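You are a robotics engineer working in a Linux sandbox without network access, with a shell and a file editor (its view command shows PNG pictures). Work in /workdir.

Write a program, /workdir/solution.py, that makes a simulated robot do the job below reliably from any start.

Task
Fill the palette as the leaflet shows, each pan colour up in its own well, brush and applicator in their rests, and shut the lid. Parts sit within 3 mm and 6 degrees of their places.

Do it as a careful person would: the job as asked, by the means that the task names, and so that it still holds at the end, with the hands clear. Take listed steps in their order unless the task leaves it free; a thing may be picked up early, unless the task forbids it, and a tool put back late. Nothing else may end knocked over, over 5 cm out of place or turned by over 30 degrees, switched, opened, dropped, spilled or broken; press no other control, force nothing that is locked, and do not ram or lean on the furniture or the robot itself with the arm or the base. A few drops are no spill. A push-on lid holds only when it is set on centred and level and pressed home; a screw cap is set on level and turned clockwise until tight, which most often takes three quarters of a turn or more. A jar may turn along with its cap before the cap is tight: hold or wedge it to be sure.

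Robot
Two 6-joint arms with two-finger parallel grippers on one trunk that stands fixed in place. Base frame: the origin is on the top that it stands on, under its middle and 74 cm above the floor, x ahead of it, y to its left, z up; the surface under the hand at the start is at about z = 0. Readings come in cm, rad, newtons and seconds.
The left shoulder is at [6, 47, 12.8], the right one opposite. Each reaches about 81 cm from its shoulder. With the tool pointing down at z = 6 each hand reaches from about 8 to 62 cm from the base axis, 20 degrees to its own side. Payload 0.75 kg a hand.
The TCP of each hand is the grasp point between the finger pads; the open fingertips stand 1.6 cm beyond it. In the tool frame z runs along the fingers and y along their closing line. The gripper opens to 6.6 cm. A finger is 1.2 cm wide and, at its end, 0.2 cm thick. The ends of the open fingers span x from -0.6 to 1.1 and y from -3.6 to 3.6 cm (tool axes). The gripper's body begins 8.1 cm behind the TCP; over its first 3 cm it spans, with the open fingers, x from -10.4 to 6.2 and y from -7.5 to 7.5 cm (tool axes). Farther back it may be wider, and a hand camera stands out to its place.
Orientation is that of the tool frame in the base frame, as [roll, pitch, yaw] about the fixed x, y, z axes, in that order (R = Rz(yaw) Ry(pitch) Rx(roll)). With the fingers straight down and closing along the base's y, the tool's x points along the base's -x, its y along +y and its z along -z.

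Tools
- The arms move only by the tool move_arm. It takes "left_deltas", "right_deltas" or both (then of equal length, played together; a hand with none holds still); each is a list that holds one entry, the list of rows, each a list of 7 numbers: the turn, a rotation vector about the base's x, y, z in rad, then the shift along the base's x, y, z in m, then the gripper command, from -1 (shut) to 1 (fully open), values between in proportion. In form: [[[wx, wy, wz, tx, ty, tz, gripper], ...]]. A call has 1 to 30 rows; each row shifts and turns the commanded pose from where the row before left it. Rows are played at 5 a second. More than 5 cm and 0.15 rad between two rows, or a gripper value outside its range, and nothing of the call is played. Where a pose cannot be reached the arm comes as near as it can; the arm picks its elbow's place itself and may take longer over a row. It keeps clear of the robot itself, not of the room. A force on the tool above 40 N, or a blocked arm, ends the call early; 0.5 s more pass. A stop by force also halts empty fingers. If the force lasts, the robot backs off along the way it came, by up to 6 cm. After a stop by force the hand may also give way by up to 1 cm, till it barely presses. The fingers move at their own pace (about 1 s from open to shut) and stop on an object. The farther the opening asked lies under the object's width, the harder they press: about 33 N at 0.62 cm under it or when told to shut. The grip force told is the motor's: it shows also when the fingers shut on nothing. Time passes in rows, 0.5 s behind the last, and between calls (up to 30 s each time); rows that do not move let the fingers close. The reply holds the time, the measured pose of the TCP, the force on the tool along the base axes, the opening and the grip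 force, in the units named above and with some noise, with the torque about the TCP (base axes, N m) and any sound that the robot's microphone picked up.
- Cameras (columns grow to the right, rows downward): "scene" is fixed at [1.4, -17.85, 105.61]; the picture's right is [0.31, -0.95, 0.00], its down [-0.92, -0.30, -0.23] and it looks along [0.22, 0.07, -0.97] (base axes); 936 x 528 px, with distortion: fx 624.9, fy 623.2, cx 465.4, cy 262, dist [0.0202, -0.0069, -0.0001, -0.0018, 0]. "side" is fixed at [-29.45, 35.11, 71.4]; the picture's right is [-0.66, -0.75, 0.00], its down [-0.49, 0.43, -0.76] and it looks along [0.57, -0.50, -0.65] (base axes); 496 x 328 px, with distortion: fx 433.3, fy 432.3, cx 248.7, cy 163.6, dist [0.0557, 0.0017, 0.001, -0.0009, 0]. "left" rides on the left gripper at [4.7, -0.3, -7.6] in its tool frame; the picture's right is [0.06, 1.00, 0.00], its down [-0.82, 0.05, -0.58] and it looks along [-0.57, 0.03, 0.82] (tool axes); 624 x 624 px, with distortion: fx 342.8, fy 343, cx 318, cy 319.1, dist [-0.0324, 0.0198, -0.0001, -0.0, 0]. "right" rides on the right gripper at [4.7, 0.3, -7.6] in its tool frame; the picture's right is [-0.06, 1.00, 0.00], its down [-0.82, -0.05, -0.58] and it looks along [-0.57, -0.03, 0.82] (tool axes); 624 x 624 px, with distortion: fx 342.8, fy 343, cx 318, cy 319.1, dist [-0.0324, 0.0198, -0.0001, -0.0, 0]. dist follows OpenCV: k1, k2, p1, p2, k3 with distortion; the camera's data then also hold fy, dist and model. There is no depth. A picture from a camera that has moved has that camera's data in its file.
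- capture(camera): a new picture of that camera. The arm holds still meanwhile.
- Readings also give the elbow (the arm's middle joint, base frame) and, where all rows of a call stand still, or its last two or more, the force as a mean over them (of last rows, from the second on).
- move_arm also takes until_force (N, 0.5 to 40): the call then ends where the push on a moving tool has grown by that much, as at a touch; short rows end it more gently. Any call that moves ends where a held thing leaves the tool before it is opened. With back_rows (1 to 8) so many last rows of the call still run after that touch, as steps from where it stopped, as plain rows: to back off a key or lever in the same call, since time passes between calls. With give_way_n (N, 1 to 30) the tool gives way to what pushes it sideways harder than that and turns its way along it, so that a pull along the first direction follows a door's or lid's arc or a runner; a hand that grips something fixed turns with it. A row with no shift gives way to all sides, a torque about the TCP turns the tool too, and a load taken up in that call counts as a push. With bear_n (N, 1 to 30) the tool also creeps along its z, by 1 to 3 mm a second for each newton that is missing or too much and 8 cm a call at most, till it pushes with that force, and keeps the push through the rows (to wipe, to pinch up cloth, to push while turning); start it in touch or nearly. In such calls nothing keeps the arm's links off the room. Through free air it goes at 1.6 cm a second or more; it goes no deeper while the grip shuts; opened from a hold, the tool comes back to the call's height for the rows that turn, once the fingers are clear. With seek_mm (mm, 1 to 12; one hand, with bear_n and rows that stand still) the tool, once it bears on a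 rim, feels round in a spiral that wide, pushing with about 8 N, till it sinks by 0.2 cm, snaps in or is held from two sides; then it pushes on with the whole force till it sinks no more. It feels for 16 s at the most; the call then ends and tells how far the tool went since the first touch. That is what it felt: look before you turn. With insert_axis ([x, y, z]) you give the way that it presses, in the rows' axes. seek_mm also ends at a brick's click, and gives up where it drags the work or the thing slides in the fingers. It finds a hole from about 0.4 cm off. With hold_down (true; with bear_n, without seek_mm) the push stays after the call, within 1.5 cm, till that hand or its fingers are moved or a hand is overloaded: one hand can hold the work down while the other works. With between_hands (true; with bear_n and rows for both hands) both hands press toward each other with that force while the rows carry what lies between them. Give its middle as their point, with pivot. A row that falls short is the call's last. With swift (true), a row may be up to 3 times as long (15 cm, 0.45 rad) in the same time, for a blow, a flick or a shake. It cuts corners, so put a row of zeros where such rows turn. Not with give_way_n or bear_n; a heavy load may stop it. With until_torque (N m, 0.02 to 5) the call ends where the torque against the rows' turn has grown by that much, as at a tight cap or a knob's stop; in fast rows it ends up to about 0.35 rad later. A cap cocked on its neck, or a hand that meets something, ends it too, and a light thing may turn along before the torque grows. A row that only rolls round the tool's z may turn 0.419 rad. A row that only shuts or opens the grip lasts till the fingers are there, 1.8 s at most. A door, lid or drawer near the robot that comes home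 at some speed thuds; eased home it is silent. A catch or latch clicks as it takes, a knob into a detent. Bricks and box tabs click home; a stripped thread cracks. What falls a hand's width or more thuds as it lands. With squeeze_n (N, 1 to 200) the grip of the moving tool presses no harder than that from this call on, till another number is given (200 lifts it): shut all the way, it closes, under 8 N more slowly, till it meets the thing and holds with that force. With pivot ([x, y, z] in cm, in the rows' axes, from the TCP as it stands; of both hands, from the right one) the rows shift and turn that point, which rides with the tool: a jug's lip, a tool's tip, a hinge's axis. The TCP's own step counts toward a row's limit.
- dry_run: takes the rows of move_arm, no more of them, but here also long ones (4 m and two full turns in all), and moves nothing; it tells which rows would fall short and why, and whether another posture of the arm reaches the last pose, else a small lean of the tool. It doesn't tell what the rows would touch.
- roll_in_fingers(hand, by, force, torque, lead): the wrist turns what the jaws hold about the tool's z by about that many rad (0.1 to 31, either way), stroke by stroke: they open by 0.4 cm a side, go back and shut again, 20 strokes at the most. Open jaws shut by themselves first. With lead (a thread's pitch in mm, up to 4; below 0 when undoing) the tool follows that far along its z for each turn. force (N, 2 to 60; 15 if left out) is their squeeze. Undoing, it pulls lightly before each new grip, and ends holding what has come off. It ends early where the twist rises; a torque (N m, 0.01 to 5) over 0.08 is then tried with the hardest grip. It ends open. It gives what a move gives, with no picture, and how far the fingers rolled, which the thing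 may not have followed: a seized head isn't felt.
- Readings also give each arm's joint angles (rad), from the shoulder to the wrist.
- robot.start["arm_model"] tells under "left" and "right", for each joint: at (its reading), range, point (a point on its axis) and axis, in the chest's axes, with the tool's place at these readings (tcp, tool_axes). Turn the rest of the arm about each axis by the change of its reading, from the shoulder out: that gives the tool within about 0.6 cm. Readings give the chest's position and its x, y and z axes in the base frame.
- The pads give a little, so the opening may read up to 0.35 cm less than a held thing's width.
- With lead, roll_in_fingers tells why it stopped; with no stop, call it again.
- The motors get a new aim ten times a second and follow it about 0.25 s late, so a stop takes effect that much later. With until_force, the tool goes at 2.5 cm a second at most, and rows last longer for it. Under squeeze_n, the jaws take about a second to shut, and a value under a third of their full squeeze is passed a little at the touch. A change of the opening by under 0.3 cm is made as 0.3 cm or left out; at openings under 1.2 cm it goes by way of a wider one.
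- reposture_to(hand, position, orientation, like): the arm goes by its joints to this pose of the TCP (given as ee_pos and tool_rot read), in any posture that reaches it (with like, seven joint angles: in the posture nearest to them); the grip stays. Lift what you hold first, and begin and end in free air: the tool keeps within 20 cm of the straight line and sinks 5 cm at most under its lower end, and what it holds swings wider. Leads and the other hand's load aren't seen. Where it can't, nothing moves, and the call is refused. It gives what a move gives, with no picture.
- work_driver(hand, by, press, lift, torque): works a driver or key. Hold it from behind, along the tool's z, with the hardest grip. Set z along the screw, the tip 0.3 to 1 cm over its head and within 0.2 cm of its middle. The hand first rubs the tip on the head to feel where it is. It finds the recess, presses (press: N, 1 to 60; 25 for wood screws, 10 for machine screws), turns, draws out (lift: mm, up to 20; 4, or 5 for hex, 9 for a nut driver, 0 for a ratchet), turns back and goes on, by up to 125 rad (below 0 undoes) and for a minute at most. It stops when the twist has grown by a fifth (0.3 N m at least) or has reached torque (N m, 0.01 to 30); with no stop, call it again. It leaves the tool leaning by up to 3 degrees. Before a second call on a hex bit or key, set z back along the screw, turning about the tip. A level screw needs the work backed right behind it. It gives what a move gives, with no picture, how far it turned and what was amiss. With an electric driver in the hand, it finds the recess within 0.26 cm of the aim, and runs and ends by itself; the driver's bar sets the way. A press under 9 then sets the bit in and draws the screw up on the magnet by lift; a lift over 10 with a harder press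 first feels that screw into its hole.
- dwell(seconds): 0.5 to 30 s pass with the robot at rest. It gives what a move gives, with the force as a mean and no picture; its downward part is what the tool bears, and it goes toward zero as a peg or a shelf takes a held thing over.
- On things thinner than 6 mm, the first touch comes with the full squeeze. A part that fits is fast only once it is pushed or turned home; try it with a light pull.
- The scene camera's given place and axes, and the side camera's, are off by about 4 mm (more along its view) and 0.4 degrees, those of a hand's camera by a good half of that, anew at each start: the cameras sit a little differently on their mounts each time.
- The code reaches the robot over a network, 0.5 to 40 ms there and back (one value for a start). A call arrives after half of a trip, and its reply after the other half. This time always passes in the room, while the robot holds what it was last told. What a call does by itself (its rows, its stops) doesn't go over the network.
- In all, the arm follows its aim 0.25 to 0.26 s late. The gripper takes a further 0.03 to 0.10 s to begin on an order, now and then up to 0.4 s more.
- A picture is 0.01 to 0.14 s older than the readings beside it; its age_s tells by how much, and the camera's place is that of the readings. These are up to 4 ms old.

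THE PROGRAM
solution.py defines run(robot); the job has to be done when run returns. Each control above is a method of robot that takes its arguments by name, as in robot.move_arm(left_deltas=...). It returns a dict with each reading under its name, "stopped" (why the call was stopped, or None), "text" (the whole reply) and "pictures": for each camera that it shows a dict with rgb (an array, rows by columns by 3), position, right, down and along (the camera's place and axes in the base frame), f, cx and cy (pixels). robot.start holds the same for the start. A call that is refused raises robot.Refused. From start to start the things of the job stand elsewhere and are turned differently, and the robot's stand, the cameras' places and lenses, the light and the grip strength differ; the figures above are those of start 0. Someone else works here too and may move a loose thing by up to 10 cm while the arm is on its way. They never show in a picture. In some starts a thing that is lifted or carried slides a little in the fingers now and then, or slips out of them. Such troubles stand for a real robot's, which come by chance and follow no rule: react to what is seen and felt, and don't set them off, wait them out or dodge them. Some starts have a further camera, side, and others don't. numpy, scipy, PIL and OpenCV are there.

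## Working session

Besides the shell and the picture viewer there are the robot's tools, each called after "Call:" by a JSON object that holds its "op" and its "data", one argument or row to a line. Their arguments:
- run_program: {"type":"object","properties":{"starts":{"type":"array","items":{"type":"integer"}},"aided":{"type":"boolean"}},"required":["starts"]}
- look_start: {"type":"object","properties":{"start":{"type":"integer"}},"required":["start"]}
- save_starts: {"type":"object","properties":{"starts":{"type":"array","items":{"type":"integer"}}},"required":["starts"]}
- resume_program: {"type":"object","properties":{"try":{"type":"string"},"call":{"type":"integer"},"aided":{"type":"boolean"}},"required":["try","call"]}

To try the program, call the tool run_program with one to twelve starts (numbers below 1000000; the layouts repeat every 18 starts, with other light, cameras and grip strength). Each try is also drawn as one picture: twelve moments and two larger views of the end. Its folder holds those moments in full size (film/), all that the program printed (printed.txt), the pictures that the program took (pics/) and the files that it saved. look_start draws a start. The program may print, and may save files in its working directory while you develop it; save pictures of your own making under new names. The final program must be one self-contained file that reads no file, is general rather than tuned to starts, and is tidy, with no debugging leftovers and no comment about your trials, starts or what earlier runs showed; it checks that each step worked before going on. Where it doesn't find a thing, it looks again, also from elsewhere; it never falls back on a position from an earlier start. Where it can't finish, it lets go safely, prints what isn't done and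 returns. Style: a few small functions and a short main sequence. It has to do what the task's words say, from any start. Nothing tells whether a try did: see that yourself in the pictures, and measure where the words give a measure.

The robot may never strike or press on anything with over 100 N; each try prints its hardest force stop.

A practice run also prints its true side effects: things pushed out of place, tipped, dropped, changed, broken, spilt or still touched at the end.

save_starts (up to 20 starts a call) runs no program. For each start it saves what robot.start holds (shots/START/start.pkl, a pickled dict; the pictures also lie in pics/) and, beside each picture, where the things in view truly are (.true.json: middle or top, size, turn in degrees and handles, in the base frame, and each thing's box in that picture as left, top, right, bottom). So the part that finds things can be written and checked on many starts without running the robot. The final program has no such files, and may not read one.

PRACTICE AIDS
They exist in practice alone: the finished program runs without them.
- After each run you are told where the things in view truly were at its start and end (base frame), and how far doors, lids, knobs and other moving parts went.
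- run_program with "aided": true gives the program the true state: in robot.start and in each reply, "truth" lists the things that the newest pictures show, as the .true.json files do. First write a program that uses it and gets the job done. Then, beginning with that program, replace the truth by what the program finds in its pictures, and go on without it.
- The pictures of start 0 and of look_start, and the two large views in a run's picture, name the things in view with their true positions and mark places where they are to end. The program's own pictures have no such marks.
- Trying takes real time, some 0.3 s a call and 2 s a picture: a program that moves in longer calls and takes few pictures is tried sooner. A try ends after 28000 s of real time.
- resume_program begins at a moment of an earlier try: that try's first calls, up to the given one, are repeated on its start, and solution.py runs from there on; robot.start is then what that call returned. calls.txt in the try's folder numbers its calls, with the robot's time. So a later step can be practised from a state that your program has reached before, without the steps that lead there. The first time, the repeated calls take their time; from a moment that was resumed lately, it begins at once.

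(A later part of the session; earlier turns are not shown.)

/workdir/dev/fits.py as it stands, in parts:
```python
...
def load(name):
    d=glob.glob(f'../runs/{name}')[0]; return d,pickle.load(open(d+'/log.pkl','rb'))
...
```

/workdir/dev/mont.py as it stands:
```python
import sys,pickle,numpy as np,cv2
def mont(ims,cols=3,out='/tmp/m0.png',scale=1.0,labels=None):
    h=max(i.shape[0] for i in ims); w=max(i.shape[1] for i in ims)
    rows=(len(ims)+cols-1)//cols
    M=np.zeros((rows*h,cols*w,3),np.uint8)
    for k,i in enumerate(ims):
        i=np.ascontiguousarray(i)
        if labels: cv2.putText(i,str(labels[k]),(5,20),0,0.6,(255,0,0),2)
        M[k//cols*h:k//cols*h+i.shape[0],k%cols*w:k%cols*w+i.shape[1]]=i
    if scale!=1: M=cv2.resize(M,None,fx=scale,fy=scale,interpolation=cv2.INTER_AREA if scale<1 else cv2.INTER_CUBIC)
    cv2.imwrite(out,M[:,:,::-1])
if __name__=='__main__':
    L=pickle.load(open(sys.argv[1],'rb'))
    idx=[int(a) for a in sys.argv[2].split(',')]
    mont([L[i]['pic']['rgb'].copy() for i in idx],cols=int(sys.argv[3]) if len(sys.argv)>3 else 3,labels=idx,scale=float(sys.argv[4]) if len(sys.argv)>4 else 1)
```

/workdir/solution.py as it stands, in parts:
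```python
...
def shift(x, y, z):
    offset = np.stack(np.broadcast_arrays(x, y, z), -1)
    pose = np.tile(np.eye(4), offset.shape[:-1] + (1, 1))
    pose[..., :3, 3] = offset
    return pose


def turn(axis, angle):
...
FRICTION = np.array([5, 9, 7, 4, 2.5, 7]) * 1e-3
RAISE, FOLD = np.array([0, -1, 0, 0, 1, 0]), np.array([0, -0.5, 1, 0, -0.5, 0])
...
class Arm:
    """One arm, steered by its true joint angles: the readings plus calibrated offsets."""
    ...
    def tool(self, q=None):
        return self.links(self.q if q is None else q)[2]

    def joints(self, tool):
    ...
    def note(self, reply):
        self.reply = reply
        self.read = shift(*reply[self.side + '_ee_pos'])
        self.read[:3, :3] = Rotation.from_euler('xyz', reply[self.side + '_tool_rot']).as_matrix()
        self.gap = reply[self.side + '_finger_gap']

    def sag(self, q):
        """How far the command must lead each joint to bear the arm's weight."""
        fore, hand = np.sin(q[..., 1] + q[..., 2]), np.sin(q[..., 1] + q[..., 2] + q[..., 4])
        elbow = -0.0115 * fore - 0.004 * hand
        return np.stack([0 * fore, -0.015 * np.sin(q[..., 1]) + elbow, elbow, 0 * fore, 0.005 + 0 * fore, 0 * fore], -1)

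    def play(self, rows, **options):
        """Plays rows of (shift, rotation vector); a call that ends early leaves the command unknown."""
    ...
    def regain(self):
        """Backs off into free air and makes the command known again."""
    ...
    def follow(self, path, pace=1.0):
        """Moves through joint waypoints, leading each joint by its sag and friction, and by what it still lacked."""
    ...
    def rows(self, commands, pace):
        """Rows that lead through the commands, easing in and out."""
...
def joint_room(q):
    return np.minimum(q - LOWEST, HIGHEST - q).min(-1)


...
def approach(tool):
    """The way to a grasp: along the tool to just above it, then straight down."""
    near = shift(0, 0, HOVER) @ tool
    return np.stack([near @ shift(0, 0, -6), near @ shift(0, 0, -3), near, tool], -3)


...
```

```bash
cd /workdir; cat > /tmp/exp.py <<'E'
import pickle
def fol(a, path, pace, trim=0, ff=1):
    path = np.array([a.q, *path])
    d = np.diff(path, axis=0)
    commands = np.vstack([a.command, path[1:] - a.offset + a.sag(path[1:]) + np.tanh(d / .004) * FRICTION * ff + trim])
    a.play(a.rows(commands, pace)); a.command = commands[-1]
def run(robot):
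    rng=np.random.default_rng(0); LOG=[]
    arms=[Arm(robot,s) for s in ('left','right')]
    for a in arms: a.regain(); a.follow([a.q+.1*RAISE,a.aside])
    for a in arms:
        sg=1 if a.side=='left' else -1
        for k in range(9):
            while True:
                T=shift(rng.uniform(18,40),sg*rng.uniform(2,40),22)@turn(Z,rng.uniform(-3,3))@turn(Y,np.pi+rng.uniform(-.3,.3))
                if joint_room(a.joints(approach(T))).min()>.05: break
            def log(tag,T):
                LOG.append(dict(tag=tag,mode=k%3,side=a.side,goal=a.joints(T),q=a.q,c=a.command,T=T,got=a.tool()))
            fol(a,[a.joints(approach(T)[0])],1); log('W2',approach(T)[0])
            trim=np.zeros(6)
            q=a.joints(T); up=a.joints(shift(0,0,1.5)@T)-q; sign=np.where(up>0,1,-1)
            for n,h in enumerate((1.0,1.0,.4,.4)):
                G=shift(*rng.normal(0,.08,2),h)@T; q=a.joints(G)
                base=q-a.offset+a.sag(q)+trim
                if k%3==0:      # straight in joint space
                    sw=sign*np.maximum(np.abs(up),.012)
                    cs=[a.command,base+sw+sign*FRICTION,base-sign*FRICTION]
                elif k%3==1:    # small joints first
                    small=np.abs(up)<.012
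                    sw=sign*np.maximum(np.abs(up),.015)
                    cs=[a.command,base+sw+sign*FRICTION,base+np.where(small,0,up)-sign*FRICTION,base-sign*FRICTION]
                if k%3<2:
                    a.play(np.vstack([a.rows(np.array(cs[:2]),.4),np.zeros((1,6)),a.rows(np.array(cs[1:]),.15)])); a.command=cs[-1]
                else:           # dither
                    cs=[a.command]+[base+sign*FRICTION*amp*(-1)**i for i,amp in enumerate(np.linspace(2.4,.6,8)) for _ in (0,1)]+[base]
                    P=a.tool(np.array(cs)); rows=np.hstack([np.diff(P[:,:3,3],axis=0),Rotation.from_matrix(P[1:,:3,:3]@np.swapaxes(P[:-1,:3,:3],1,2)).as_rotvec()])
                    if n==0:
                        a.play(a.rows(np.array(cs[:2]),.4)); rows=rows[1:]
                    a.play(rows); a.command=base
                log(f's{n}',G)
                trim=trim+q-a.q
            c=a.command+a.joints(T)-a.joints(shift(0,0,.4)@T)
            a.play(a.rows(np.array([a.command,c]),.1)); a.command=c; log('end',shift(0,0,-.4)@G)
            fol(a,a.joints(approach(T)[2::-1]),.4)
        fol(a,[a.aside],1)
    pickle.dump(LOG,open('log.pkl','wb'))
E
cat src/[a-j]_*.py /tmp/exp.py > solution.py
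cat > dev/m3.py <<'E'
import pickle,numpy as np,sys
np.set_printoptions(precision=2,suppress=True,linewidth=200)
L=sum((pickle.load(open(f'../runs/{r}/log.pkl','rb')) for r in sys.argv[1:]),[])
for mode in sorted({l['mode'] for l in L}):
    for tag in dict.fromkeys(l['tag'] for l in L):
        S=[l for l in L if l['tag']==tag and l['mode']==mode]
        if not S: continue
        e=np.array([(l['got']-l['T'])[:3,3] for l in S])*10
        dq=np.array([l['q']-l['goal'] for l in S])*1000
        print(mode,f'{tag:6}','lat rms %.2f max %.2f  z mean %.2f sd %.2f'%(np.sqrt((e[:,:2]**2).sum(1).mean()),np.hypot(*e[:,:2].T).max(),e[:,2].mean(),e[:,2].std()),'q rms',np.sqrt((dq**2).mean(0)))
E
```

```text
(no output)
```

Call:
{"op": "run_program", "data": {
  "starts": [1,23],
  "aided": true
}}

```text
start 1: the program ran to its end; ended at 365 s after 138 calls; force stops 0; side effects: none; picture: runs/012_start1/film.png
truly, at the start (base frame, cm): cream colour palette middle [26.4, -16.6, 1.2], turned -175.0 degrees; square colour pan middle [32.7, -41.6, 1.1], turned -45.0 degrees; square colour pan middle [30.9, 8.4, 1.1], turned -90.0 degrees; square colour pan middle [40.0, -38.3, 1.1], turned -90.0 degrees; square colour pan middle [30.7, 20.8, 1.1], turned -90.0 degrees; square colour pan middle [39.9, 8.5, 1.1], turned -90.0 degrees; square colour pan middle [40.0, -44.5, 1.1], turned -90.0 degrees; square colour pan middle [27.8, -36.9, 1.1], turned -89.0 degrees; square colour pan middle [39.7, 20.9, 1.1], turned -90.0 degrees; square colour pan middle [30.8, 14.6, 1.1], turned -90.0 degrees; square colour pan middle [40.0, -50.7, 1.1], turned -90.0 degrees; round blusher pan middle [31.0, -50.7, 1.1], turned -90.0 degrees; round blusher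 pan middle [39.8, 14.7, 1.1], turned -90.0 degrees; lip brush middle [24.1, -44.5, 1.4], turned -90.0 degrees; sponge applicator middle [23.9, 14.6, 1.4], turned -90.0 degrees; palette lid middle [27.4, -28.8, 7.7], turned to 118.7 degrees (shut 0.0, open 120.0)
truly, at the end (base frame, cm): cream colour palette middle [26.4, -16.6, 1.2], turned -175.0 degrees; square colour pan middle [32.7, -41.6, 1.1], turned -45.0 degrees; square colour pan middle [30.9, 8.4, 1.1], turned -90.0 degrees; square colour pan middle [40.0, -38.3, 1.1], turned -90.0 degrees; square colour pan middle [30.7, 20.8, 1.1], turned -90.0 degrees; square colour pan middle [39.9, 8.5, 1.1], turned -90.0 degrees; square colour pan middle [40.0, -44.5, 1.1], turned -90.0 degrees; square colour pan middle [27.8, -36.9, 1.1], turned -89.0 degrees; square colour pan middle [39.7, 20.9, 1.1], turned -90.0 degrees; square colour pan middle [30.8, 14.6, 1.1], turned -90.0 degrees; square colour pan middle [40.0, -50.7, 1.1], turned -90.0 degrees; round blusher pan middle [31.0, -50.7, 1.1], turned -90.0 degrees; round blusher pan middle [39.8, 14.7, 1.1], turned -90.0 degrees; lip brush middle [24.1, -44.5, 1.4], turned -90.0 degrees; sponge applicator middle [23.9, 14.6, 1.4], turned -90.0 degrees; folded pyjama top middle [32.5, 42.2, 3.1], turned -90.0 degrees
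truly, parts that move: palette lid turns from 0 (shut) to 120 (open) degrees: 118.7 at the start, 118.7 to 118.7 on the way, 118.7 at the end

start 23: the program ran to its end; ended at 365 s after 138 calls; force stops 0; side effects: none; picture: runs/012_start23/film.png
truly, at the start (base frame, cm): cream colour palette middle [27.4, -18.5, 1.2], turned 168.0 degrees; square colour pan middle [31.4, -41.0, 1.1], turned -177.0 degrees; square colour pan middle [31.6, 8.0, 1.1], turned -87.0 degrees; square colour pan middle [45.2, -32.1, 0.7], turned -99.0 degrees; square colour pan middle [30.9, 20.4, 1.1], turned -87.0 degrees; square colour pan middle [40.6, 8.5, 1.1], turned -87.0 degrees; square colour pan middle [42.3, -41.5, 1.1], turned -117.0 degrees; square colour pan middle [36.3, -38.5, 1.1], turned -27.0 degrees; square colour pan middle [39.9, 20.9, 1.1], turned -87.0 degrees; square colour pan middle [31.3, 14.2, 1.1], turned -87.0 degrees; square colour pan middle [41.3, -51.5, 1.1], turned -91.0 degrees; round blusher pan middle [32.3, -51.3, 1.1], turned -91.0 degrees; round blusher pan middle [40.3, 14.7, 1.1], turned -87.0 degrees; lip brush middle [25.4, -45.1, 1.4], turned -91.0 degrees; sponge applicator middle [24.3, 13.8, 1.4], turned -87.0 degrees; palette lid middle [24.9, -30.5, 7.7], turned to 118.7 degrees (shut 0.0, open 120.0)
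truly, at the end (base frame, cm): cream colour palette middle [27.4, -18.5, 1.2], turned 168.0 degrees; square colour pan middle [31.4, -41.0, 1.1], turned -177.0 degrees; square colour pan middle [31.6, 8.0, 1.1], turned -87.0 degrees; square colour pan middle [45.2, -32.1, 0.7], turned -99.0 degrees; square colour pan middle [30.9, 20.4, 1.1], turned -87.0 degrees; square colour pan middle [40.6, 8.5, 1.1], turned -87.0 degrees; square colour pan middle [42.3, -41.5, 1.1], turned -117.0 degrees; square colour pan middle [36.3, -38.5, 1.1], turned -27.0 degrees; square colour pan middle [39.9, 20.9, 1.1], turned -87.0 degrees; square colour pan middle [31.3, 14.2, 1.1], turned -87.0 degrees; square colour pan middle [41.3, -51.5, 1.1], turned -91.0 degrees; round blusher pan middle [32.3, -51.3, 1.1], turned -91.0 degrees; round blusher pan middle [40.3, 14.7, 1.1], turned -87.0 degrees; lip brush middle [25.4, -45.1, 1.4], turned -91.0 degrees; sponge applicator middle [24.3, 13.8, 1.4], turned -87.0 degrees; folded pyjama top middle [32.5, 42.2, 3.1], turned -90.0 degrees
truly, parts that move: palette lid turns from 0 (shut) to 120 (open) degrees: 118.7 at the start, 118.7 to 118.7 on the way, 118.7 at the end
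```

```bash
cd /workdir; dev/pd m3.py 012_start1 012_start23
```

```text
0 W2     lat rms 2.57 max 5.00  z mean 0.93 sd 1.48 q rms [ 4.27  7.58 11.33  2.84  5.84  4.76]
0 s0     lat rms 1.13 max 2.05  z mean 0.47 sd 0.72 q rms [2.44 3.2  5.19 2.3  5.73 5.51]
0 s1     lat rms 1.14 max 2.43  z mean -0.38 sd 0.63 q rms [3.12 2.22 4.77 2.68 5.   2.97]
0 s2     lat rms 1.22 max 2.05  z mean 0.44 sd 1.16 q rms [2.53 3.39 6.3  2.52 4.23 3.72]
0 s3     lat rms 1.23 max 1.60  z mean -0.02 sd 1.21 q rms [2.12 3.65 5.8  2.18 4.08 4.08]
0 end    lat rms 1.39 max 1.93  z mean 0.34 sd 1.27 q rms [2.45 4.18 6.04 2.31 4.68 3.63]
1 W2     lat rms 1.63 max 2.98  z mean 1.09 sd 1.02 q rms [3.94 3.95 5.26 2.37 6.33 3.35]
1 s0     lat rms 1.29 max 2.63  z mean 0.80 sd 0.95 q rms [2.65 2.24 5.31 3.05 6.37 4.36]
1 s1     lat rms 1.50 max 3.27  z mean -0.21 sd 1.04 q rms [2.55 5.06 5.59 2.17 4.83 2.26]
1 s2     lat rms 1.40 max 2.41  z mean 0.08 sd 0.86 q rms [3.66 3.64 4.78 2.64 4.16 3.57]
1 s3     lat rms 1.30 max 2.08  z mean -0.11 sd 0.95 q rms [2.94 2.32 4.35 3.46 3.47 4.3 ]
1 end    lat rms 1.13 max 1.83  z mean 0.05 sd 0.71 q rms [3.2  2.18 3.82 3.39 3.45 4.86]
2 W2     lat rms 2.09 max 3.71  z mean 1.47 sd 1.05 q rms [5.98 3.52 7.5  3.02 7.53 6.02]
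2 s0     lat rms 1.77 max 2.95  z mean 0.56 sd 0.72 q rms [4.97 2.56 3.91 2.15 5.48 5.48]
2 s1     lat rms 1.56 max 3.34  z mean 0.33 sd 1.63 q rms [3.54 4.63 5.09 2.5  4.33 4.17]
2 s2     lat rms 2.13 max 3.80  z mean -0.53 sd 1.38 q rms [4.4  4.9  4.88 2.09 4.32 4.68]
2 s3     lat rms 2.02 max 3.58  z mean 0.21 sd 1.14 q rms [4.27 3.04 5.32 2.3  4.   4.66]
2 end    lat rms 2.67 max 4.73  z mean 2.64 sd 1.52 q rms [ 4.1   2.93 10.83  2.24  3.31  5.25]
```

```bash
cd /workdir; cat > /tmp/exp.py <<'E'
import pickle
def fol(a, path, pace, trim=0, ff=1):
    path = np.array([a.q, *path])
    d = np.diff(path, axis=0)
    commands = np.vstack([a.command, path[1:] - a.offset + a.sag(path[1:]) + np.tanh(d / .004) * FRICTION * ff + trim])
    a.play(a.rows(commands, pace)); a.command = commands[-1]
def raw(a,cs):
    P=a.tool(np.array([a.command,*cs])); a.command=cs[-1]
    a.play(np.hstack([np.diff(P[:,:3,3],axis=0),Rotation.from_matrix(P[1:,:3,:3]@np.swapaxes(P[:-1,:3,:3],1,2)).as_rotvec()]))
def run(robot):
    rng=np.random.default_rng(0); LOG=[]
    arms=[Arm(robot,s) for s in ('left','right')]
    for a in arms: a.regain(); a.follow([a.q+.1*RAISE,a.aside])
    for a in arms[1:]:
        sg=1 if a.side=='left' else -1
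        for k in range(2):
            while True:
                T=shift(rng.uniform(18,40),sg*rng.uniform(2,40),22)@turn(Z,rng.uniform(-3,3))@turn(Y,np.pi+rng.uniform(-.3,.3))
                if joint_room(a.joints(approach(T))).min()>.05: break
            def log(tag):
                LOG.append(dict(tag=tag,mode=k,side=a.side,goal=q,q=a.q,c=a.command,T=T,got=a.tool(),j=a.reply[a.side+'_joint angles']))
            q=a.joints(T); up=a.joints(shift(0,0,1.5)@T)-q; sign=np.where(up>0,1,-1)
            fol(a,[a.joints(approach(T)[0])],1); log('W2')
            base=q+a.sag(q)-sign*FRICTION
            for tag,amp,prof in (('fast',.035,[0]),('mid',.035,[.6,.25,0]),('slow',.035,np.linspace(.9,0,10)),('big',.06,[.5,0])):
                sw=sign*np.maximum(np.abs(up),amp)
                for n in range(5):
                    raw(a,[(a.command+base+sw)/2,base+sw,base+sw]+[base+sw*s for s in prof]); log(tag)
                    if n==4:
                        for _ in range(3): a.note(robot.dwell(seconds=.5)); log('dwell')
            for n in range(24):
                raw(a,[a.command+sign*.002]); log('step')
        fol(a,[a.aside],1)
    pickle.dump(LOG,open('log.pkl','wb'))
E
cat src/[a-j]_*.py /tmp/exp.py > solution.py
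cat > dev/m4.py <<'E'
import pickle,numpy as np,sys
np.set_printoptions(precision=1,suppress=True,linewidth=220,formatter={'float':lambda x:'%6.1f'%x})
L=sum((pickle.load(open(f'../runs/{r}/log.pkl','rb')) for r in sys.argv[1:]),[])
for l in L:
    j=np.array(l['j'])[[0,1,3,4,5,6]]+[0,.196,-.196,0,0,0]
    print(f"{l['tag']:6}",(l['got']-l['T'])[:3,3]*10,(l['q']-l['goal'])*1e3,(j-l['goal'])*1e3,(l['c']-l['goal'])*1e3 if l['tag']=='step' else '')
E
```

```text
(no output)
```

Call:
{"op": "run_program", "data": {
  "starts": [1],
  "aided": true
}}

```text
start 1: the program ran to its end; ended at 158 s after 119 calls; force stops 0; side effects: none; picture: runs/013_start1/film.png
truly, at the start (base frame, cm): cream colour palette middle [26.4, -16.6, 1.2], turned -175.0 degrees; square colour pan middle [32.7, -41.6, 1.1], turned -45.0 degrees; square colour pan middle [30.9, 8.4, 1.1], turned -90.0 degrees; square colour pan middle [40.0, -38.3, 1.1], turned -90.0 degrees; square colour pan middle [30.7, 20.8, 1.1], turned -90.0 degrees; square colour pan middle [39.9, 8.5, 1.1], turned -90.0 degrees; square colour pan middle [40.0, -44.5, 1.1], turned -90.0 degrees; square colour pan middle [27.8, -36.9, 1.1], turned -89.0 degrees; square colour pan middle [39.7, 20.9, 1.1], turned -90.0 degrees; square colour pan middle [30.8, 14.6, 1.1], turned -90.0 degrees; square colour pan middle [40.0, -50.7, 1.1], turned -90.0 degrees; round blusher pan middle [31.0, -50.7, 1.1], turned -90.0 degrees; round blusher pan middle [39.8, 14.7, 1.1], turned -90.0 degrees; lip brush middle [24.1, -44.5, 1.4], turned -90.0 degrees; sponge applicator middle [23.9, 14.6, 1.4], turned -90.0 degrees; palette lid middle [27.4, -28.8, 7.7], turned to 118.7 degrees (shut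 0.0, open 120.0)
truly, at the end (base frame, cm): cream colour palette middle [26.4, -16.6, 1.2], turned -175.0 degrees; square colour pan middle [32.7, -41.6, 1.1], turned -45.0 degrees; square colour pan middle [30.9, 8.4, 1.1], turned -90.0 degrees; square colour pan middle [40.0, -38.3, 1.1], turned -90.0 degrees; square colour pan middle [30.7, 20.8, 1.1], turned -90.0 degrees; square colour pan middle [39.9, 8.5, 1.1], turned -90.0 degrees; square colour pan middle [40.0, -44.5, 1.1], turned -90.0 degrees; square colour pan middle [27.8, -36.9, 1.1], turned -89.0 degrees; square colour pan middle [39.7, 20.9, 1.1], turned -90.0 degrees; square colour pan middle [30.8, 14.6, 1.1], turned -90.0 degrees; square colour pan middle [40.0, -50.7, 1.1], turned -90.0 degrees; round blusher pan middle [31.0, -50.7, 1.1], turned -90.0 degrees; round blusher pan middle [39.8, 14.7, 1.1], turned -90.0 degrees; lip brush middle [24.1, -44.5, 1.4], turned -90.0 degrees; sponge applicator middle [23.9, 14.6, 1.4], turned -90.0 degrees; folded pyjama top middle [32.5, 42.2, 3.1], turned -90.0 degrees
truly, parts that move: palette lid turns from 0 (shut) to 120 (open) degrees: 118.7 at the start, 118.7 to 118.7 on the way, 118.7 at the end
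```

```bash
cd /workdir; dev/pd m4.py 013_start1 | head -58 | cut -c1-170
```

```text
W2     [   4.2    3.3   75.5] [   4.5   41.6 -301.4   -1.2  263.4   -6.4] [   4.5   41.8 -301.6   -1.5  265.0   -5.8] 
fast   [  -0.2   -0.4    3.1] [   1.2   -1.9   -8.1   -3.3    9.4    1.7] [   1.5   -2.2   -7.6   -3.5   10.0    1.2] 
fast   [   1.3   -1.5    2.0] [  -5.5    5.1  -12.1   -0.3   11.4   -4.6] [  -5.5    4.8  -11.6    0.5   10.0   -5.8] 
fast   [  -0.4   -1.7    2.0] [  -5.0   -2.9   -3.3    0.9    6.8   -3.9] [  -3.5   -3.2   -2.6    0.5    7.0   -5.8] 
fast   [   1.0   -1.3    0.4] [  -3.5    3.5   -5.0   -2.1    4.4    2.5] [  -2.5    3.8   -2.6   -3.5    3.0    1.2] 
fast   [   0.8   -1.3    0.1] [  -4.3    2.6   -3.1   -0.4    2.8   -1.1] [  -3.5    1.8   -0.6   -1.5    2.0   -1.8] 
dwell  [   0.4   -1.2   -1.5] [  -4.1    2.5    2.4    0.5   -1.4   -0.7] [  -3.5    3.8    2.4    0.5   -0.0   -1.8] 
dwell  [   0.3   -1.2   -1.7] [  -4.0    2.3    3.4    0.5   -2.1   -0.6] [  -3.5    3.8    4.4    0.5   -0.0   -1.8] 
dwell  [   0.2   -1.1   -1.9] [  -3.3    3.3    3.0   -0.1   -0.9   -0.8] [  -3.5    3.8    4.4    0.5   -0.0   -1.8] 
mid    [  -0.5   -1.7    0.9] [  -3.3   -1.6   -0.9   -1.7    5.4   -1.3] [  -2.5   -0.2   -0.6   -1.5    7.0   -1.8] 
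mid    [  -0.2    1.0   -0.1] [   3.2    4.1   -3.9    0.2    5.3    9.4] [   3.5    4.8   -4.6    0.5    7.0    8.2] 
mid    [   0.2   -0.2    0.4] [  -0.7    1.2   -2.6    0.0    2.8   -1.5] [  -0.5    1.8   -2.6   -1.5    5.0   -1.8] 
mid    [  -0.0   -0.1   -0.4] [  -2.4    0.9    0.4    3.6    0.1    2.2] [  -2.5   -0.2    0.4    3.5   -0.0    1.2] 
mid    [   0.3   -0.2    1.2] [  -1.0    1.5   -5.6    0.4    5.6    1.1] [  -0.5    1.8   -6.6    0.5    7.0    1.2] 
dwell  [   0.2    0.0    0.9] [  -1.1    1.7   -4.8    1.6    4.9    3.2] [  -0.5    1.8   -4.6    0.5    5.0    3.2] 
dwell  [   0.1    0.0    0.7] [  -1.0    1.4   -3.8    1.6    4.2    3.3] [  -0.5    3.8   -4.6    0.5    5.0    3.2] 
dwell  [   0.1    0.3    0.5] [   0.2    3.0   -4.8    1.2    5.6    4.4] [  -0.5    3.8   -4.6    0.5    5.0    3.2] 
slow   [  -0.6    0.3    0.3] [   1.9   -1.5    0.7   -0.3    1.0    1.1] [   1.5   -2.2    0.4    0.5    2.0    0.2] 
slow   [  -1.1    0.3    0.3] [   0.8   -2.5    1.8    2.4    1.6    7.1] [   1.5   -3.2    2.4    1.5    2.0    5.2] 
slow   [   0.2   -0.5    0.2] [  -1.9   -1.0    0.3    0.5   -0.9   -2.6] [  -0.5   -0.2    0.4   -1.5   -0.0   -1.8] 
slow   [   0.2   -1.6    0.5] [  -4.6    0.3   -1.8   -0.3    3.8   -0.5] [  -3.5   -0.2   -0.6   -1.5    3.0    0.2] 
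slow   [  -0.1   -1.5    0.3] [  -4.0   -0.4   -0.3   -0.2    3.1    0.1] [  -3.5   -0.2   -0.6    0.5    3.0    0.2] 
dwell  [  -0.4   -1.0    0.0] [  -2.2   -0.1    0.4   -0.2    3.1    1.0] [  -2.5   -0.2    0.4    0.5    3.0    0.2] 
dwell  [  -0.5   -1.0   -0.1] [  -2.1   -0.4    1.1   -0.2    2.7    1.1] [  -2.5   -0.2    0.4    0.5    3.0    0.2] 
dwell  [  -0.5   -1.0   -0.3] [  -2.7   -0.2    1.5    0.7    2.3    0.6] [  -2.5   -0.2    2.4    0.5    3.0    0.2] 
big    [  -0.2   -2.2    1.4] [  -2.9   -0.6   -3.5   -5.2    8.1   -2.3] [  -2.5   -0.2   -2.6   -5.5    9.0   -3.8] 
big    [  -1.5   -0.9    1.4] [   0.9   -4.1    0.4   -2.7    6.4   -2.3] [   1.5   -3.2    0.4   -3.5    7.0   -1.8] 
big    [  -3.0   -2.2    1.8] [  -2.7  -11.8    7.5   -0.7    4.5   -1.7] [  -3.5  -12.2    7.4    0.5    3.0   -3.8] 
big    [  -2.4    0.6    1.9] [   5.6   -5.1   -0.2   -1.6    8.3    6.4] [   6.5   -3.2   -0.6   -1.5   10.0    5.2] 
big    [   0.2    0.2    3.6] [   0.9    1.8  -13.9   -0.6   14.3    4.5] [   1.5    1.8  -13.6    0.5   14.0    5.2] 
dwell  [   0.5    0.6    2.9] [   0.4    3.7  -13.7    1.5   12.8    4.4] [   1.5    3.8  -11.6    1.5   12.0    5.2] 
dwell  [   0.4    0.6    2.8] [   0.7    4.0  -13.6    1.2   13.4    4.6] [   1.5    3.8  -11.6    1.5   12.0    5.2] 
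dwell  [   0.3    0.7    2.6] [   1.1    3.9  -12.8    1.3   12.7    5.0] [   1.5    3.8  -11.6    1.5   12.0    5.2] 
step   [   0.3    0.7    2.5] [   0.9    3.9  -12.5    1.5   12.5    6.9] [   1.5    3.8  -11.6    1.5   12.0    5.2] [   3.0   -6.1   -6.0    2.0    4.5    5.0]
step   [  -0.4    0.4    2.5] [   1.1    2.7  -10.9    1.0   14.0    7.1] [   1.5    3.8  -11.6    1.5   14.0    5.2] [   1.0   -8.1   -8.0    0.0    6.5    3.0]
step   [  -0.0    0.0    1.7] [   0.8    3.2   -8.8   -1.1   10.8   -0.3] [   1.5    3.8   -9.6   -1.5   12.0   -1.8] [  -1.0  -10.1  -10.0   -2.0    8.5    1.0]
step   [   0.2    0.0    1.5] [   0.5    2.5   -7.5   -0.9    8.2   -2.6] [   1.5    3.8   -7.6   -1.5   10.0   -3.8] [  -3.0  -12.1  -12.0   -4.0   10.5   -1.0]
step   [   0.1   -0.9    1.6] [  -1.8    3.8   -9.0   -1.3   12.4   -5.9] [  -0.5    3.8   -7.6   -1.5   12.0   -6.8] [  -5.0  -14.1  -14.0   -6.0   12.5   -3.0]
step   [   0.2   -3.2    1.9] [  -2.8    3.1   -8.7  -10.8   15.2   -7.9] [  -3.5    3.8   -7.6  -10.5   16.0   -8.8] [  -7.0  -16.1  -16.0   -8.0   14.5   -5.0]
step   [   0.1   -3.4    2.0] [  -3.3    2.5   -8.4  -10.9   15.5   -8.3] [  -3.5    3.8   -7.6  -12.5   16.0   -8.8] [  -9.0  -18.1  -18.0  -10.0   16.5   -7.0]
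step   [   0.1   -3.5    2.1] [  -3.1    2.3   -8.4  -11.6   15.5   -7.2] [  -3.5    3.8   -9.6  -12.5   16.0   -8.8] [ -11.0  -20.1  -20.0  -12.0   18.5   -9.0]
step   [  -0.5   -4.6    2.3] [  -5.8    3.3   -9.7  -11.6   22.0   -8.0] [  -5.5    3.8   -9.6  -12.5   22.0   -8.8] [ -13.0  -22.1  -22.0  -14.0   20.5  -11.0]
step   [  -0.1   -6.5    2.7] [ -11.3    1.7   -9.3  -12.5   21.9   -9.6] [ -10.5    3.8   -9.6  -12.5   22.0  -10.8] [ -15.0  -24.1  -24.0  -16.0   22.5  -13.0]
step   [   0.5   -7.5    5.1] [ -11.8   -3.5  -11.9  -17.4   21.0  -12.0] [ -10.5   -3.2  -11.6  -17.5   21.0  -12.8] [ -17.0  -26.1  -26.0  -18.0   24.5  -15.0]
step   [  -0.0   -8.1    5.4] [ -12.6   -4.6  -11.6  -18.3   23.5  -13.9] [ -12.5   -3.2  -11.6  -19.5   24.0  -13.8] [ -19.0  -28.1  -28.0  -20.0   26.5  -17.0]
step   [  -0.1   -9.0    6.3] [ -15.0   -5.9  -13.0  -18.6   26.1  -16.5] [ -14.5   -5.2  -11.6  -19.5   26.0  -15.8] [ -21.0  -30.1  -30.0  -22.0   28.5  -19.0]
step   [   0.1   -9.9    8.7] [ -17.6   -7.8  -19.0  -19.1   31.8  -17.6] [ -17.5   -7.2  -20.6  -19.5   33.0  -19.8] [ -23.0  -32.1  -32.0  -24.0   30.5  -21.0]
step   [   0.5  -11.5    9.9] [ -20.6   -9.0  -21.7  -22.6   34.5  -22.2] [ -19.5   -9.2  -20.6  -22.5   35.0  -20.8] [ -25.0  -34.1  -34.0  -26.0   32.5  -23.0]
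step   [   0.8  -12.0   10.3] [ -22.9  -10.5  -21.6  -21.9   33.0  -23.5] [ -23.5  -10.2  -21.6  -22.5   33.0  -24.8] [ -27.0  -36.1  -36.0  -28.0   34.5  -25.0]
step   [   0.3  -12.9   11.6] [ -24.7  -14.5  -21.6  -22.5   34.6  -25.5] [ -24.5  -14.2  -23.6  -22.5   36.0  -27.8] [ -29.0  -38.1  -38.0  -30.0   36.5  -27.0]
step   [  -0.1  -15.8   13.1] [ -26.2  -16.3  -23.8  -33.5   42.4  -28.8] [ -24.5  -16.2  -23.6  -34.5   43.0  -29.8] [ -31.0  -40.1  -40.0  -32.0   38.5  -29.0]
step   [   0.5  -16.7   14.9] [ -27.3  -19.5  -26.6  -36.9   42.0  -30.7] [ -26.5  -21.2  -25.6  -38.5   42.0  -29.8] [ -33.0  -42.1  -42.0  -34.0   40.5  -31.0]
step   [   0.8  -17.3   16.6] [ -28.8  -22.1  -29.6  -38.0   43.0  -33.6] [ -28.5  -21.2  -30.6  -38.5   43.0  -33.8] [ -35.0  -44.1  -44.0  -36.0   42.5  -33.0]
step   [   0.6  -18.4   17.5] [ -32.0  -22.4  -32.2  -38.0   47.9  -36.0] [ -31.5  -21.2  -32.6  -38.5   49.0  -36.8] [ -37.0  -46.1  -46.0  -38.0   44.5  -35.0]
step   [   1.0  -18.6   19.6] [ -32.0  -26.3  -35.3  -39.5   47.1  -35.5] [ -31.5  -26.2  -34.6  -40.5   47.0  -36.8] [ -39.0  -48.1  -48.0  -40.0   46.5  -37.0]
step   [   1.3  -19.5   20.7] [ -34.8  -27.6  -37.7  -40.0   48.5  -36.6] [ -35.5  -26.2  -37.6  -40.5   50.0  -36.8] [ -41.0  -50.1  -50.0  -42.0   48.5  -39.0]
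step   [   1.8  -20.3   21.6] [ -37.6  -26.0  -42.4  -40.3   52.6  -36.7] [ -37.5  -26.2  -41.6  -40.5   52.0  -36.8] [ -43.0  -52.1  -52.0  -44.0   50.5  -41.0]
W2     [   3.4  -17.0   73.1] [ -63.8   21.1 -263.5    1.9  256.4    6.7] [ -63.9   20.8 -263.8    1.3  255.5    5.5] 
```

```bash
cd /workdir; cat > dev/m5.py <<'E'
import pickle,numpy as np,sys
src=''.join(open('/workdir/src/'+f).read() for f in ('a_geom.py','b_arm.py'))
exec(src)
np.set_printoptions(precision=1,suppress=True,linewidth=220)
class A(Arm):
    def __init__(s,side): s.side=side; s.base=shift(6,47 if side=='left' else -47,12.8)
R=[]
for st in (1,23):
    for l in pickle.load(open(f'../runs/011_start{st}/log.pkl','rb')):
        if l['tag'] in('W1','gate','half','end','up'):
            d=l['q']-l['q0']; R.append((st,l['side'],l['q'],l['c'],np.where(np.abs(d)>.008,np.sign(d),np.nan),l['tag']))
    for l in pickle.load(open(f'../runs/012_start{st}/log.pkl','rb')):
        if l['tag'][0]=='s' and l['mode']<2:
            a=A(l['side']); up=a.joints(shift(0,0,1.5)@l['T'])-a.joints(l['T']); R.append((st,l['side'],l['q'],l['c'],-np.sign(up)*np.where(np.abs(up)>.001,1,np.nan),'s'))
q=np.array([r[2] for r in R]); lag=np.array([r[3]-r[2] for r in R])*1e3; D=np.array([r[4] for r in R]); grp=np.array([(r[0]==23)*2+(r[1]=='right') for r in R]); tag=np.array([r[5] for r in R])
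a=A('left'); sag=a.sag(q)*1e3
up,fore,hand=np.sin(q[:,1]),np.sin(q[:,1]+q[:,2]),np.sin(q[:,1]+q[:,2]+q[:,4]); one=0*up+1
for j in range(6):
    ok=np.isfinite(D[:,j])&(tag!='up')
    feats={1:[one,up,fore,hand],2:[one,fore,hand],4:[one,hand,np.sin(q[:,5]),np.cos(q[:,5])],3:[one,np.sin(q[:,5]),np.cos(q[:,5])]}.get(j,[one])
    M=np.c_[tuple(feats)+(D[:,j],)][ok]; x=np.linalg.lstsq(M,lag[ok,j],rcond=None)[0]
    print(j,ok.sum(),'pos %.2f'%(D[ok,j]>0).mean(),'coef',x,'res %.1f'%(lag[ok,j]-M@x).std(),'now mean %.1f sd %.1f'%((lag-sag-D*FRICTION*1e3)[ok,j].mean(),(lag-sag-D*FRICTION*1e3)[ok,j].std()),
      'by grp',np.array([[np.mean((lag-sag)[ok&(grp==g)&(D[:,j]==s),j]) if (ok&(grp==g)&(D[:,j]==s)).any() else np.nan for s in (-1,1)] for g in range(4)]).ravel())
    u=np.isfinite(D[:,j])&(tag=='up'); print('     up',np.array([np.mean((lag-sag)[u&(D[:,j]==s),j]) if (u&(D[:,j]==s)).any() else np.nan for s in (-1,1)]))
E
dev/pd m5.py
```

```text
0 42 pos 0.57 coef [0.4 3.8] res 3.1 now mean 0.3 sd 3.3 by grp [-2.   4.3 -5.5  4.7 -2.7  2.7 -3.4  5.5]
     up [-7.3  5.6]
1 111 pos 0.26 coef [-537.9  -20.9  526.9    0.8    7.9] res 3.1 now mean -0.8 sd 3.8 by grp [-11.3   9.7 -10.9   7.2  -9.3  10.   -7.1   5.4]
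     up [-11.7  10.3]
2 195 pos 1.00 coef [ 483.9 -969.8   -2.5  483.9] res 4.0 now mean 3.5 sd 4.2 by grp [ nan 10.5  nan 11.4  nan 10.2  nan  9.8]
     up [-8.9  nan]
3 77 pos 0.62 coef [-0.5 -0.3 -1.3  2. ] res 2.4 now mean -1.0 sd 3.1 by grp [-2.6  1.3 -2.   1.8 -3.5  1.1 -2.1  1.9]
     up [-1.5  2.4]
4 192 pos 0.00 coef [-0.8 -0.7 -0.5  0.5  0.8] res 3.7 now mean -4.1 sd 3.8 by grp [-5.5  nan -7.3  nan -6.7  nan -6.7  nan]
     up [ nan -1.2]
5 132 pos 0.59 coef [-0.1  3.5] res 3.6 now mean -0.8 sd 5.0 by grp [-2.3  4.3 -4.9  1.8 -2.8  5.  -4.   2.3]
     up [-2.8 -1.3]
```

```bash
cd /workdir; cat dev/fits.py dev/pics.py; grep -v "reach err" runs/010_start1/note.txt | cut -c1-200 | head -90
```

```text
from data import *
from pics import pic
from mont import mont
EDGES=dict(palette=PALETTE,tray=TRAY,square=SQUARE.edges,round=ROUND.edges,stick=STICK.edges)
def load(name):
    d=glob.glob(f'../runs/{name}')[0]; return d,pickle.load(open(d+'/log.pkl','rb'))
def view_of(d,r): return View(dict(r['lens'],rgb=pic(d,r['pic'])),r['cam'],r['blockers'],r['white'])
def refit(d,r,**k):
    a=dict(guesses=r['guesses'],slack=r['slack'],reach=r['reach'],dark=r['dark'])|k
    return Fit(view_of(d,r),EDGES[r['kind']],**a)
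if __name__=='__main__':
    d,L=load(sys.argv[1]); ims=[]; labs=[]
    for k in map(int,sys.argv[2].split(',')):
        im=pic(d,k); lab=str(k)
        for r in L:
            if r.get('pic')==k and r['kind'] in EDGES:
                f=refit(d,r); draw(f,im); lab+=f' {f.support:.2f}'
        ims.append(im[:420,60:564] if len(sys.argv)<5 else im); labs.append(lab)
    mont(ims,cols=int(sys.argv[3]),labels=labs,scale=.9 if len(sys.argv)<5 else float(sys.argv[4]))
import sys,glob,cv2
from mont import mont
def pic(d,k): return cv2.imread(sorted(f for f in glob.glob(f'{d}/pics/*.png') if '/000_' not in f and 0 or '/000_' not in f)[k] if 0 else sorted((f for f in glob.glob(f'{d}/pics/*.png') if '/000_' not in f),key=lambda f:int(f.split('/')[-1].split('_')[0]))[k])[:,:,::-1].copy()
if __name__=='__main__':
  d=glob.glob(f'../runs/{sys.argv[1]}')[0]; ims=[]; labs=[]
  for k in sys.argv[2].split(','):
    im=pic(d,int(k))
    if im.shape[1]>624 and ',' in sys.argv[2]: im=cv2.resize(im,(624,352),interpolation=cv2.INTER_AREA)
    ims.append(im); labs.append(k)
  mont(ims,cols=int(sys.argv[3]) if len(sys.argv)>3 else min(3,len(ims)),labels=labs,scale=float(sys.argv[4]) if len(sys.argv)>4 else .7)
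p0     8s survey palette [ 25.4 -17.4] -175 lid 119
p1    18s    palette sup 0.97/1162 [-1.39 -0.44 -0.22  0.22  1.55 -0.65]
p1    18s    mount 0.96 [ 0.06 -0.01 -0.17]
p2    22s    palette sup 0.97/985 [-1.34 -0.36 -0.12  0.27  1.73 -0.66]
p2    22s    mount 0.99 [ 0.06 -0.01 -0.17]
p3    29s    palette sup 0.99/1147 [-1.22 -0.35 -0.21  0.73  1.28 -0.91]
p3    29s    mount 0.99 [ 0.06 -0.02 -0.17]
p4    38s    palette sup 0.97/1167 [-1.19 -1.94  0.26 -2.71  0.78 -2.3 ]
p4    38s    mount 0.98 [-0.21  0.17 -0.08]
p5    43s    palette sup 0.97/962 [-0.35 -1.79  0.03 -1.06  0.36 -2.51]
p5    43s    mount 0.97 [-0.21  0.17 -0.08]
p6    50s    palette sup 0.96/1129 [-1.32 -2.51  0.22 -3.28  0.63 -2.41]
p6    50s    mount 0.99 [-0.22  0.17 -0.09]
p6    50s calibrated [array([-0.19,  0.02, -0.27, -0.77,  0.85, -1.12]), array([ 0.26,  0.17,  0.02, -1.24,  1.9 , -1.79])] [ 25.71 -16.76] -175.3 res [1.31 0.94 0.6  3.09 0.68 0.24] {'name': 'cream c
p7    56s leaflet (array([ 59.43, -13.71,  15.84]), np.float64(59.0), (np.float64(0.2001190997579707), np.float64(11.129293802199603)))
p8    62s found ['cream', 'brown', 'black', 'purple', 'grey', 'pink', 'brush']
p9    69s found ['cream', 'gold', 'brown', 'blue', 'black', 'purple', 'red', 'teal', 'grey', 'pink', 'orange', 'brush', 'applicator']
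p10    72s found ['cream', 'gold', 'brown', 'green', 'blue', 'black', 'purple', 'red', 'teal', 'grey', 'pink', 'orange', 'brush', 'applicator']
p10    72s MOVE cream right tilt -10 cost 2.3 home 0.0s
p11    78s    sight sup 1.00/44 [-0.65 -0.12 -0.05]
p12    80s    sight sup 0.89/39 [-0.62 -0.14 -0.09]
p13    92s    load sup 1.00/22 [ 0.26 -0.01  1.57] pitch -19.5 gap 2.91
p13    92s    palette sup 1.00/218 [ 4.59  0.06  0.07 -0.65 -0.39 -0.05] mine [-4.72 -1.18  7.54] true [-0.15 -1.03  7.4 ] tilt 2 yaw 0
p14    95s    load sup 1.00/22 [ 0.25 -0.01  1.55] pitch -25.0 gap 2.91
p14    95s    palette sup 0.73/149 [-0.03  0.04 -0.07  0.39  0.47  0.08] mine [ 0.03 -0.13  1.6 ] true [4.66 0.06 1.5 ] tilt 11 yaw 0
p15    97s    load sup 1.00/22 [ 0.27 -0.01  1.6 ] pitch -17.3 gap 2.91
p15    97s    palette sup 0.60/106 [ 0.02  0.   -0.    0.23 -0.03  0.08] mine [ 0.05 -0.03  0.81] true [4.66 0.06 0.8 ] tilt 17 yaw 0
p16   103s    palette sup 0.88/355 [-0.01 -0.03  0.05 -0.2   0.1  -0.03]
p16   103s    inspect sup 1.00/36 [True] mine [-0.02 -0.   -0.  ] true [4.57 0.16 0.1 ] tilt 0 yaw 0
p16   103s MOVE gold right tilt -20 cost 3.5 home 0.1s
p17   109s    sight sup 1.00/36 [-0.68 -0.15 -0.05]
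p18   111s    sight_part SETBACK the gold was no longer where it had been
p18   111s    pick SETBACK the gold was no longer where it had been
p19   116s survey palette [ 25.4 -17.4] -175 lid 119
p20   125s found ['gold', 'brown', 'green', 'blue', 'black', 'purple', 'red', 'teal', 'grey', 'pink', 'orange', 'brush', 'applicator']
p20   125s MOVE gold right tilt -20 cost 4.5 home 0.1s
p21   134s    sight sup 1.00/36 [-0.62 -0.16 -0.05]
p22   136s    sight sup 0.92/33 [-0.62 -0.14 -0.13]
p23   149s    load sup 0.96/27 [ 0.54 -0.01  1.31] pitch -31.2 gap 2.91
p23   149s    palette sup 0.97/296 [-0.34 -0.53  0.04 -0.31  0.01 -0.19] mine [ 0.09 -1.89  7.39] true [ 0.12 -1.55  7.4 ] tilt 1 yaw 0
p24   152s    load sup 1.00/24 [ 0.59 -0.01  1.49] pitch -18.0 gap 2.91
p24   152s    palette sup 0.85/148 [-0.   -0.01 -0.08  0.52  0.17  0.08] mine [-0.06 -0.29  1.54] true [-0.07 -0.23  1.7 ] tilt 11 yaw 0
p25   156s    load sup 0.96/23 [ 0.53 -0.01  1.37] pitch -31.0 gap 2.91
p25   156s    palette sup 0.89/183 [-0.05  0.03  0.02 -0.03  0.14 -0.04] mine [-0.18 -0.31  1.36] true [-0.16 -0.13  1.5 ] tilt 0 yaw 0
p26   159s    load sup 1.00/24 [ 0.54 -0.01  1.28] pitch -34.8 gap 2.91
p26   159s    palette sup 0.86/142 [ 0.01 -0.03 -0.04  0.21  0.06  0.07] mine [-0.22 -0.08  1.68] true [-0.23  0.18  1.7 ] tilt 12 yaw 0
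p27   161s    load sup 1.00/31 [ 0.61 -0.02  1.4 ] pitch -32.1 gap 2.94
p27   161s    palette sup 0.78/138 [ 0.02  0.   -0.04  0.01  0.09  0.02] mine [-0.25  0.18  1.28] true [-0.22  0.28  1.5 ] tilt 1 yaw 0
p27   167s    put SETBACK the gold did not go down into its place
p28   172s survey palette [ 25.72 -16.84] -175 lid 119
p28   172s MOVE gold right tilt -30 cost 2.9 home 0.0s
p29   183s    load sup 1.00/29 [ 0.61 -0.01  1.47] pitch -32.3 gap 2.91
p29   183s    palette sup 0.95/300 [ 0.01 -0.01  0.03 -0.06 -0.07 -0.1 ] mine [ 0.05 -3.77  5.94] true [ 0.14 -3.66  6.1 ] tilt 2 yaw 1
p30   186s    load sup 1.00/29 [ 0.61 -0.01  1.46] pitch -32.1 gap 2.91
p30   186s    palette sup 0.82/139 [-0.01  0.    0.01  0.15 -0.07  0.01] mine [ 0.26 -0.33  1.24] true [ 0.23 -0.26  1.5 ] tilt 1 yaw 0
p31   187s    load sup 1.00/29 [ 0.61 -0.01  1.45] pitch -32.1 gap 2.91
p31   187s    palette sup 0.82/146 [-0.01  0.03 -0.02  0.1   0.13 -0.02] mine [ 0.23 -0.27  1.21] true [ 0.24 -0.16  1.5 ] tilt 0 yaw 0
p32   188s    load sup 1.00/28 [ 0.64 -0.01  1.41] pitch -32.7 gap 2.91
p32   188s    palette sup 0.82/143 [-0.   -0.01 -0.02 -0.01  0.05  0.09] mine [-0.02 -0.31  1.24] true [ 0.03 -0.24  1.5 ] tilt 1 yaw 0
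p33   190s    load sup 1.00/30 [ 0.64 -0.01  1.4 ] pitch -32.3 gap 2.94
p33   190s    palette sup 0.81/138 [ 0.02  0.   -0.02  0.    0.04  0.01] mine [-0.11 -0.3   1.24] true [-0.07 -0.23  1.5 ] tilt 1 yaw 0
p33   192s    !! move_arm stopped in row 5 (right hand): the force on the tool passed its limit at 40 N (the readings are from after the stop); the commanded pose is now the measured one None
p33   192s    put SETBACK the right arm stopped: stopped in row 5 (right hand): the force on the tool passed its limit at 40 N (the readings are from after the stop); the commanded pose is now the mea
p34   200s survey palette [ 25.72 -16.84] -175 lid 119
p34   200s MOVE gold right tilt -30 cost 2.9 home 0.0s
p35   210s    load sup 1.00/28 [ 0.66 -0.01  1.35] pitch -32.4 gap 2.91
p35   210s    palette sup 0.91/289 [ 0.01 -0.03  0.06 -0.38 -0.27 -0.07] mine [ 0.   -3.83  5.45] true [ 0.03 -3.76  5.6 ] tilt 0 yaw 1
p36   213s    load sup 1.00/26 [ 0.66 -0.01  1.35] pitch -32.0 gap 2.91
p36   213s    palette sup 0.83/156 [-0.01  0.03 -0.04  0.25  0.34  0.01] mine [-0.03 -0.07  1.28] true [-0.04  0.07  1.5 ] tilt 1 yaw -1
p37   215s    load sup 1.00/26 [ 0.66 -0.01  1.36] pitch -31.7 gap 2.94
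p37   215s    palette sup 0.81/146 [-0.04 -0.01 -0.    0.05 -0.02  0.04] mine [-0.   -0.07  1.25] true [0.06 0.06 1.5 ] tilt 0 yaw 0
p38   216s    load sup 1.00/26 [ 0.67 -0.01  1.34] pitch -31.0 gap 2.94
p38   216s    palette sup 0.83/157 [-0.    0.01 -0.02  0.07  0.05 -0.04] mine [-0.02 -0.05  1.22] true [0.06 0.06 1.5 ] tilt 0 yaw 0
p39   217s    load sup 1.00/26 [ 0.68 -0.01  1.33] pitch -30.5 gap 2.94
p39   217s    palette sup 0.81/145 [ 0.01 -0.01 -0.02 -0.01 -0.14  0.02] mine [-0.03 -0.04  1.23] true [-0.04  0.07  1.5 ] tilt 0 yaw 0
p39   222s    put SETBACK the gold did not go down into its place
p40   227s survey palette [ 25.74 -16.83] -175 lid 119
p40   227s MOVE gold right tilt -30 cost 2.9 home 0.0s
p41   238s    load sup 0.82/23 [ 0.94 -0.05  1.37] pitch -26.2 gap 2.94
p41   238s    palette sup 0.98/300 [ 0.06 -0.03  0.08 -0.31 -0.23 -0.11] mine [-0.68 -3.37  5.42] true [-0.53 -3.3   4.7 ] tilt 3 yaw 0
p42   241s    load sup 0.88/30 [ 1.03 -0.08  1.21] pitch -10.7 gap 2.98
p42   241s    palette sup 0.87/165 [-0.02  0.08 -0.02 -0.1   0.23 -0.11] mine [-0.04  0.2   0.84] true [0.06 0.06 1.5 ] tilt 1 yaw -1
p43   244s    load sup 0.62/20 [ 0.84 -0.05  1.1 ] pitch -12.3 gap 2.94
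p43   244s    palette sup 0.88/170 [-0.02 -0.02  0.09 -0.46 -0.52 -0.06] mine [0.02 0.11 0.66] true [0.07 0.16 0.1 ] tilt 1 yaw 0
p44   246s    load sup 0.33/10 [ 0.84 -0.05  1.1 ] pitch -12.3 gap 2.94
p44   246s    palette sup 0.81/155 [ 0.02  0.02 -0.01 -0.09 -0.09 -0.09] mine [-0.01  0.07  0.68] true [0.07 0.16 0.1 ] tilt 1 yaw 0
p44   250s    put SETBACK the gold did not go down into its place
p45   255s survey palette [ 25.7  -16.88] -175 lid 119
p45   255s MOVE gold right tilt -10 cost 1.7 home 0.0s
p46   266s    load sup 0.93/28 [ 0.7  -0.06  0.78] pitch -0.9 gap 2.94
```

```bash
cd /workdir; dev/pd fits.py 010_start1 13,14,23,24 2
```

```text
(no output)
```

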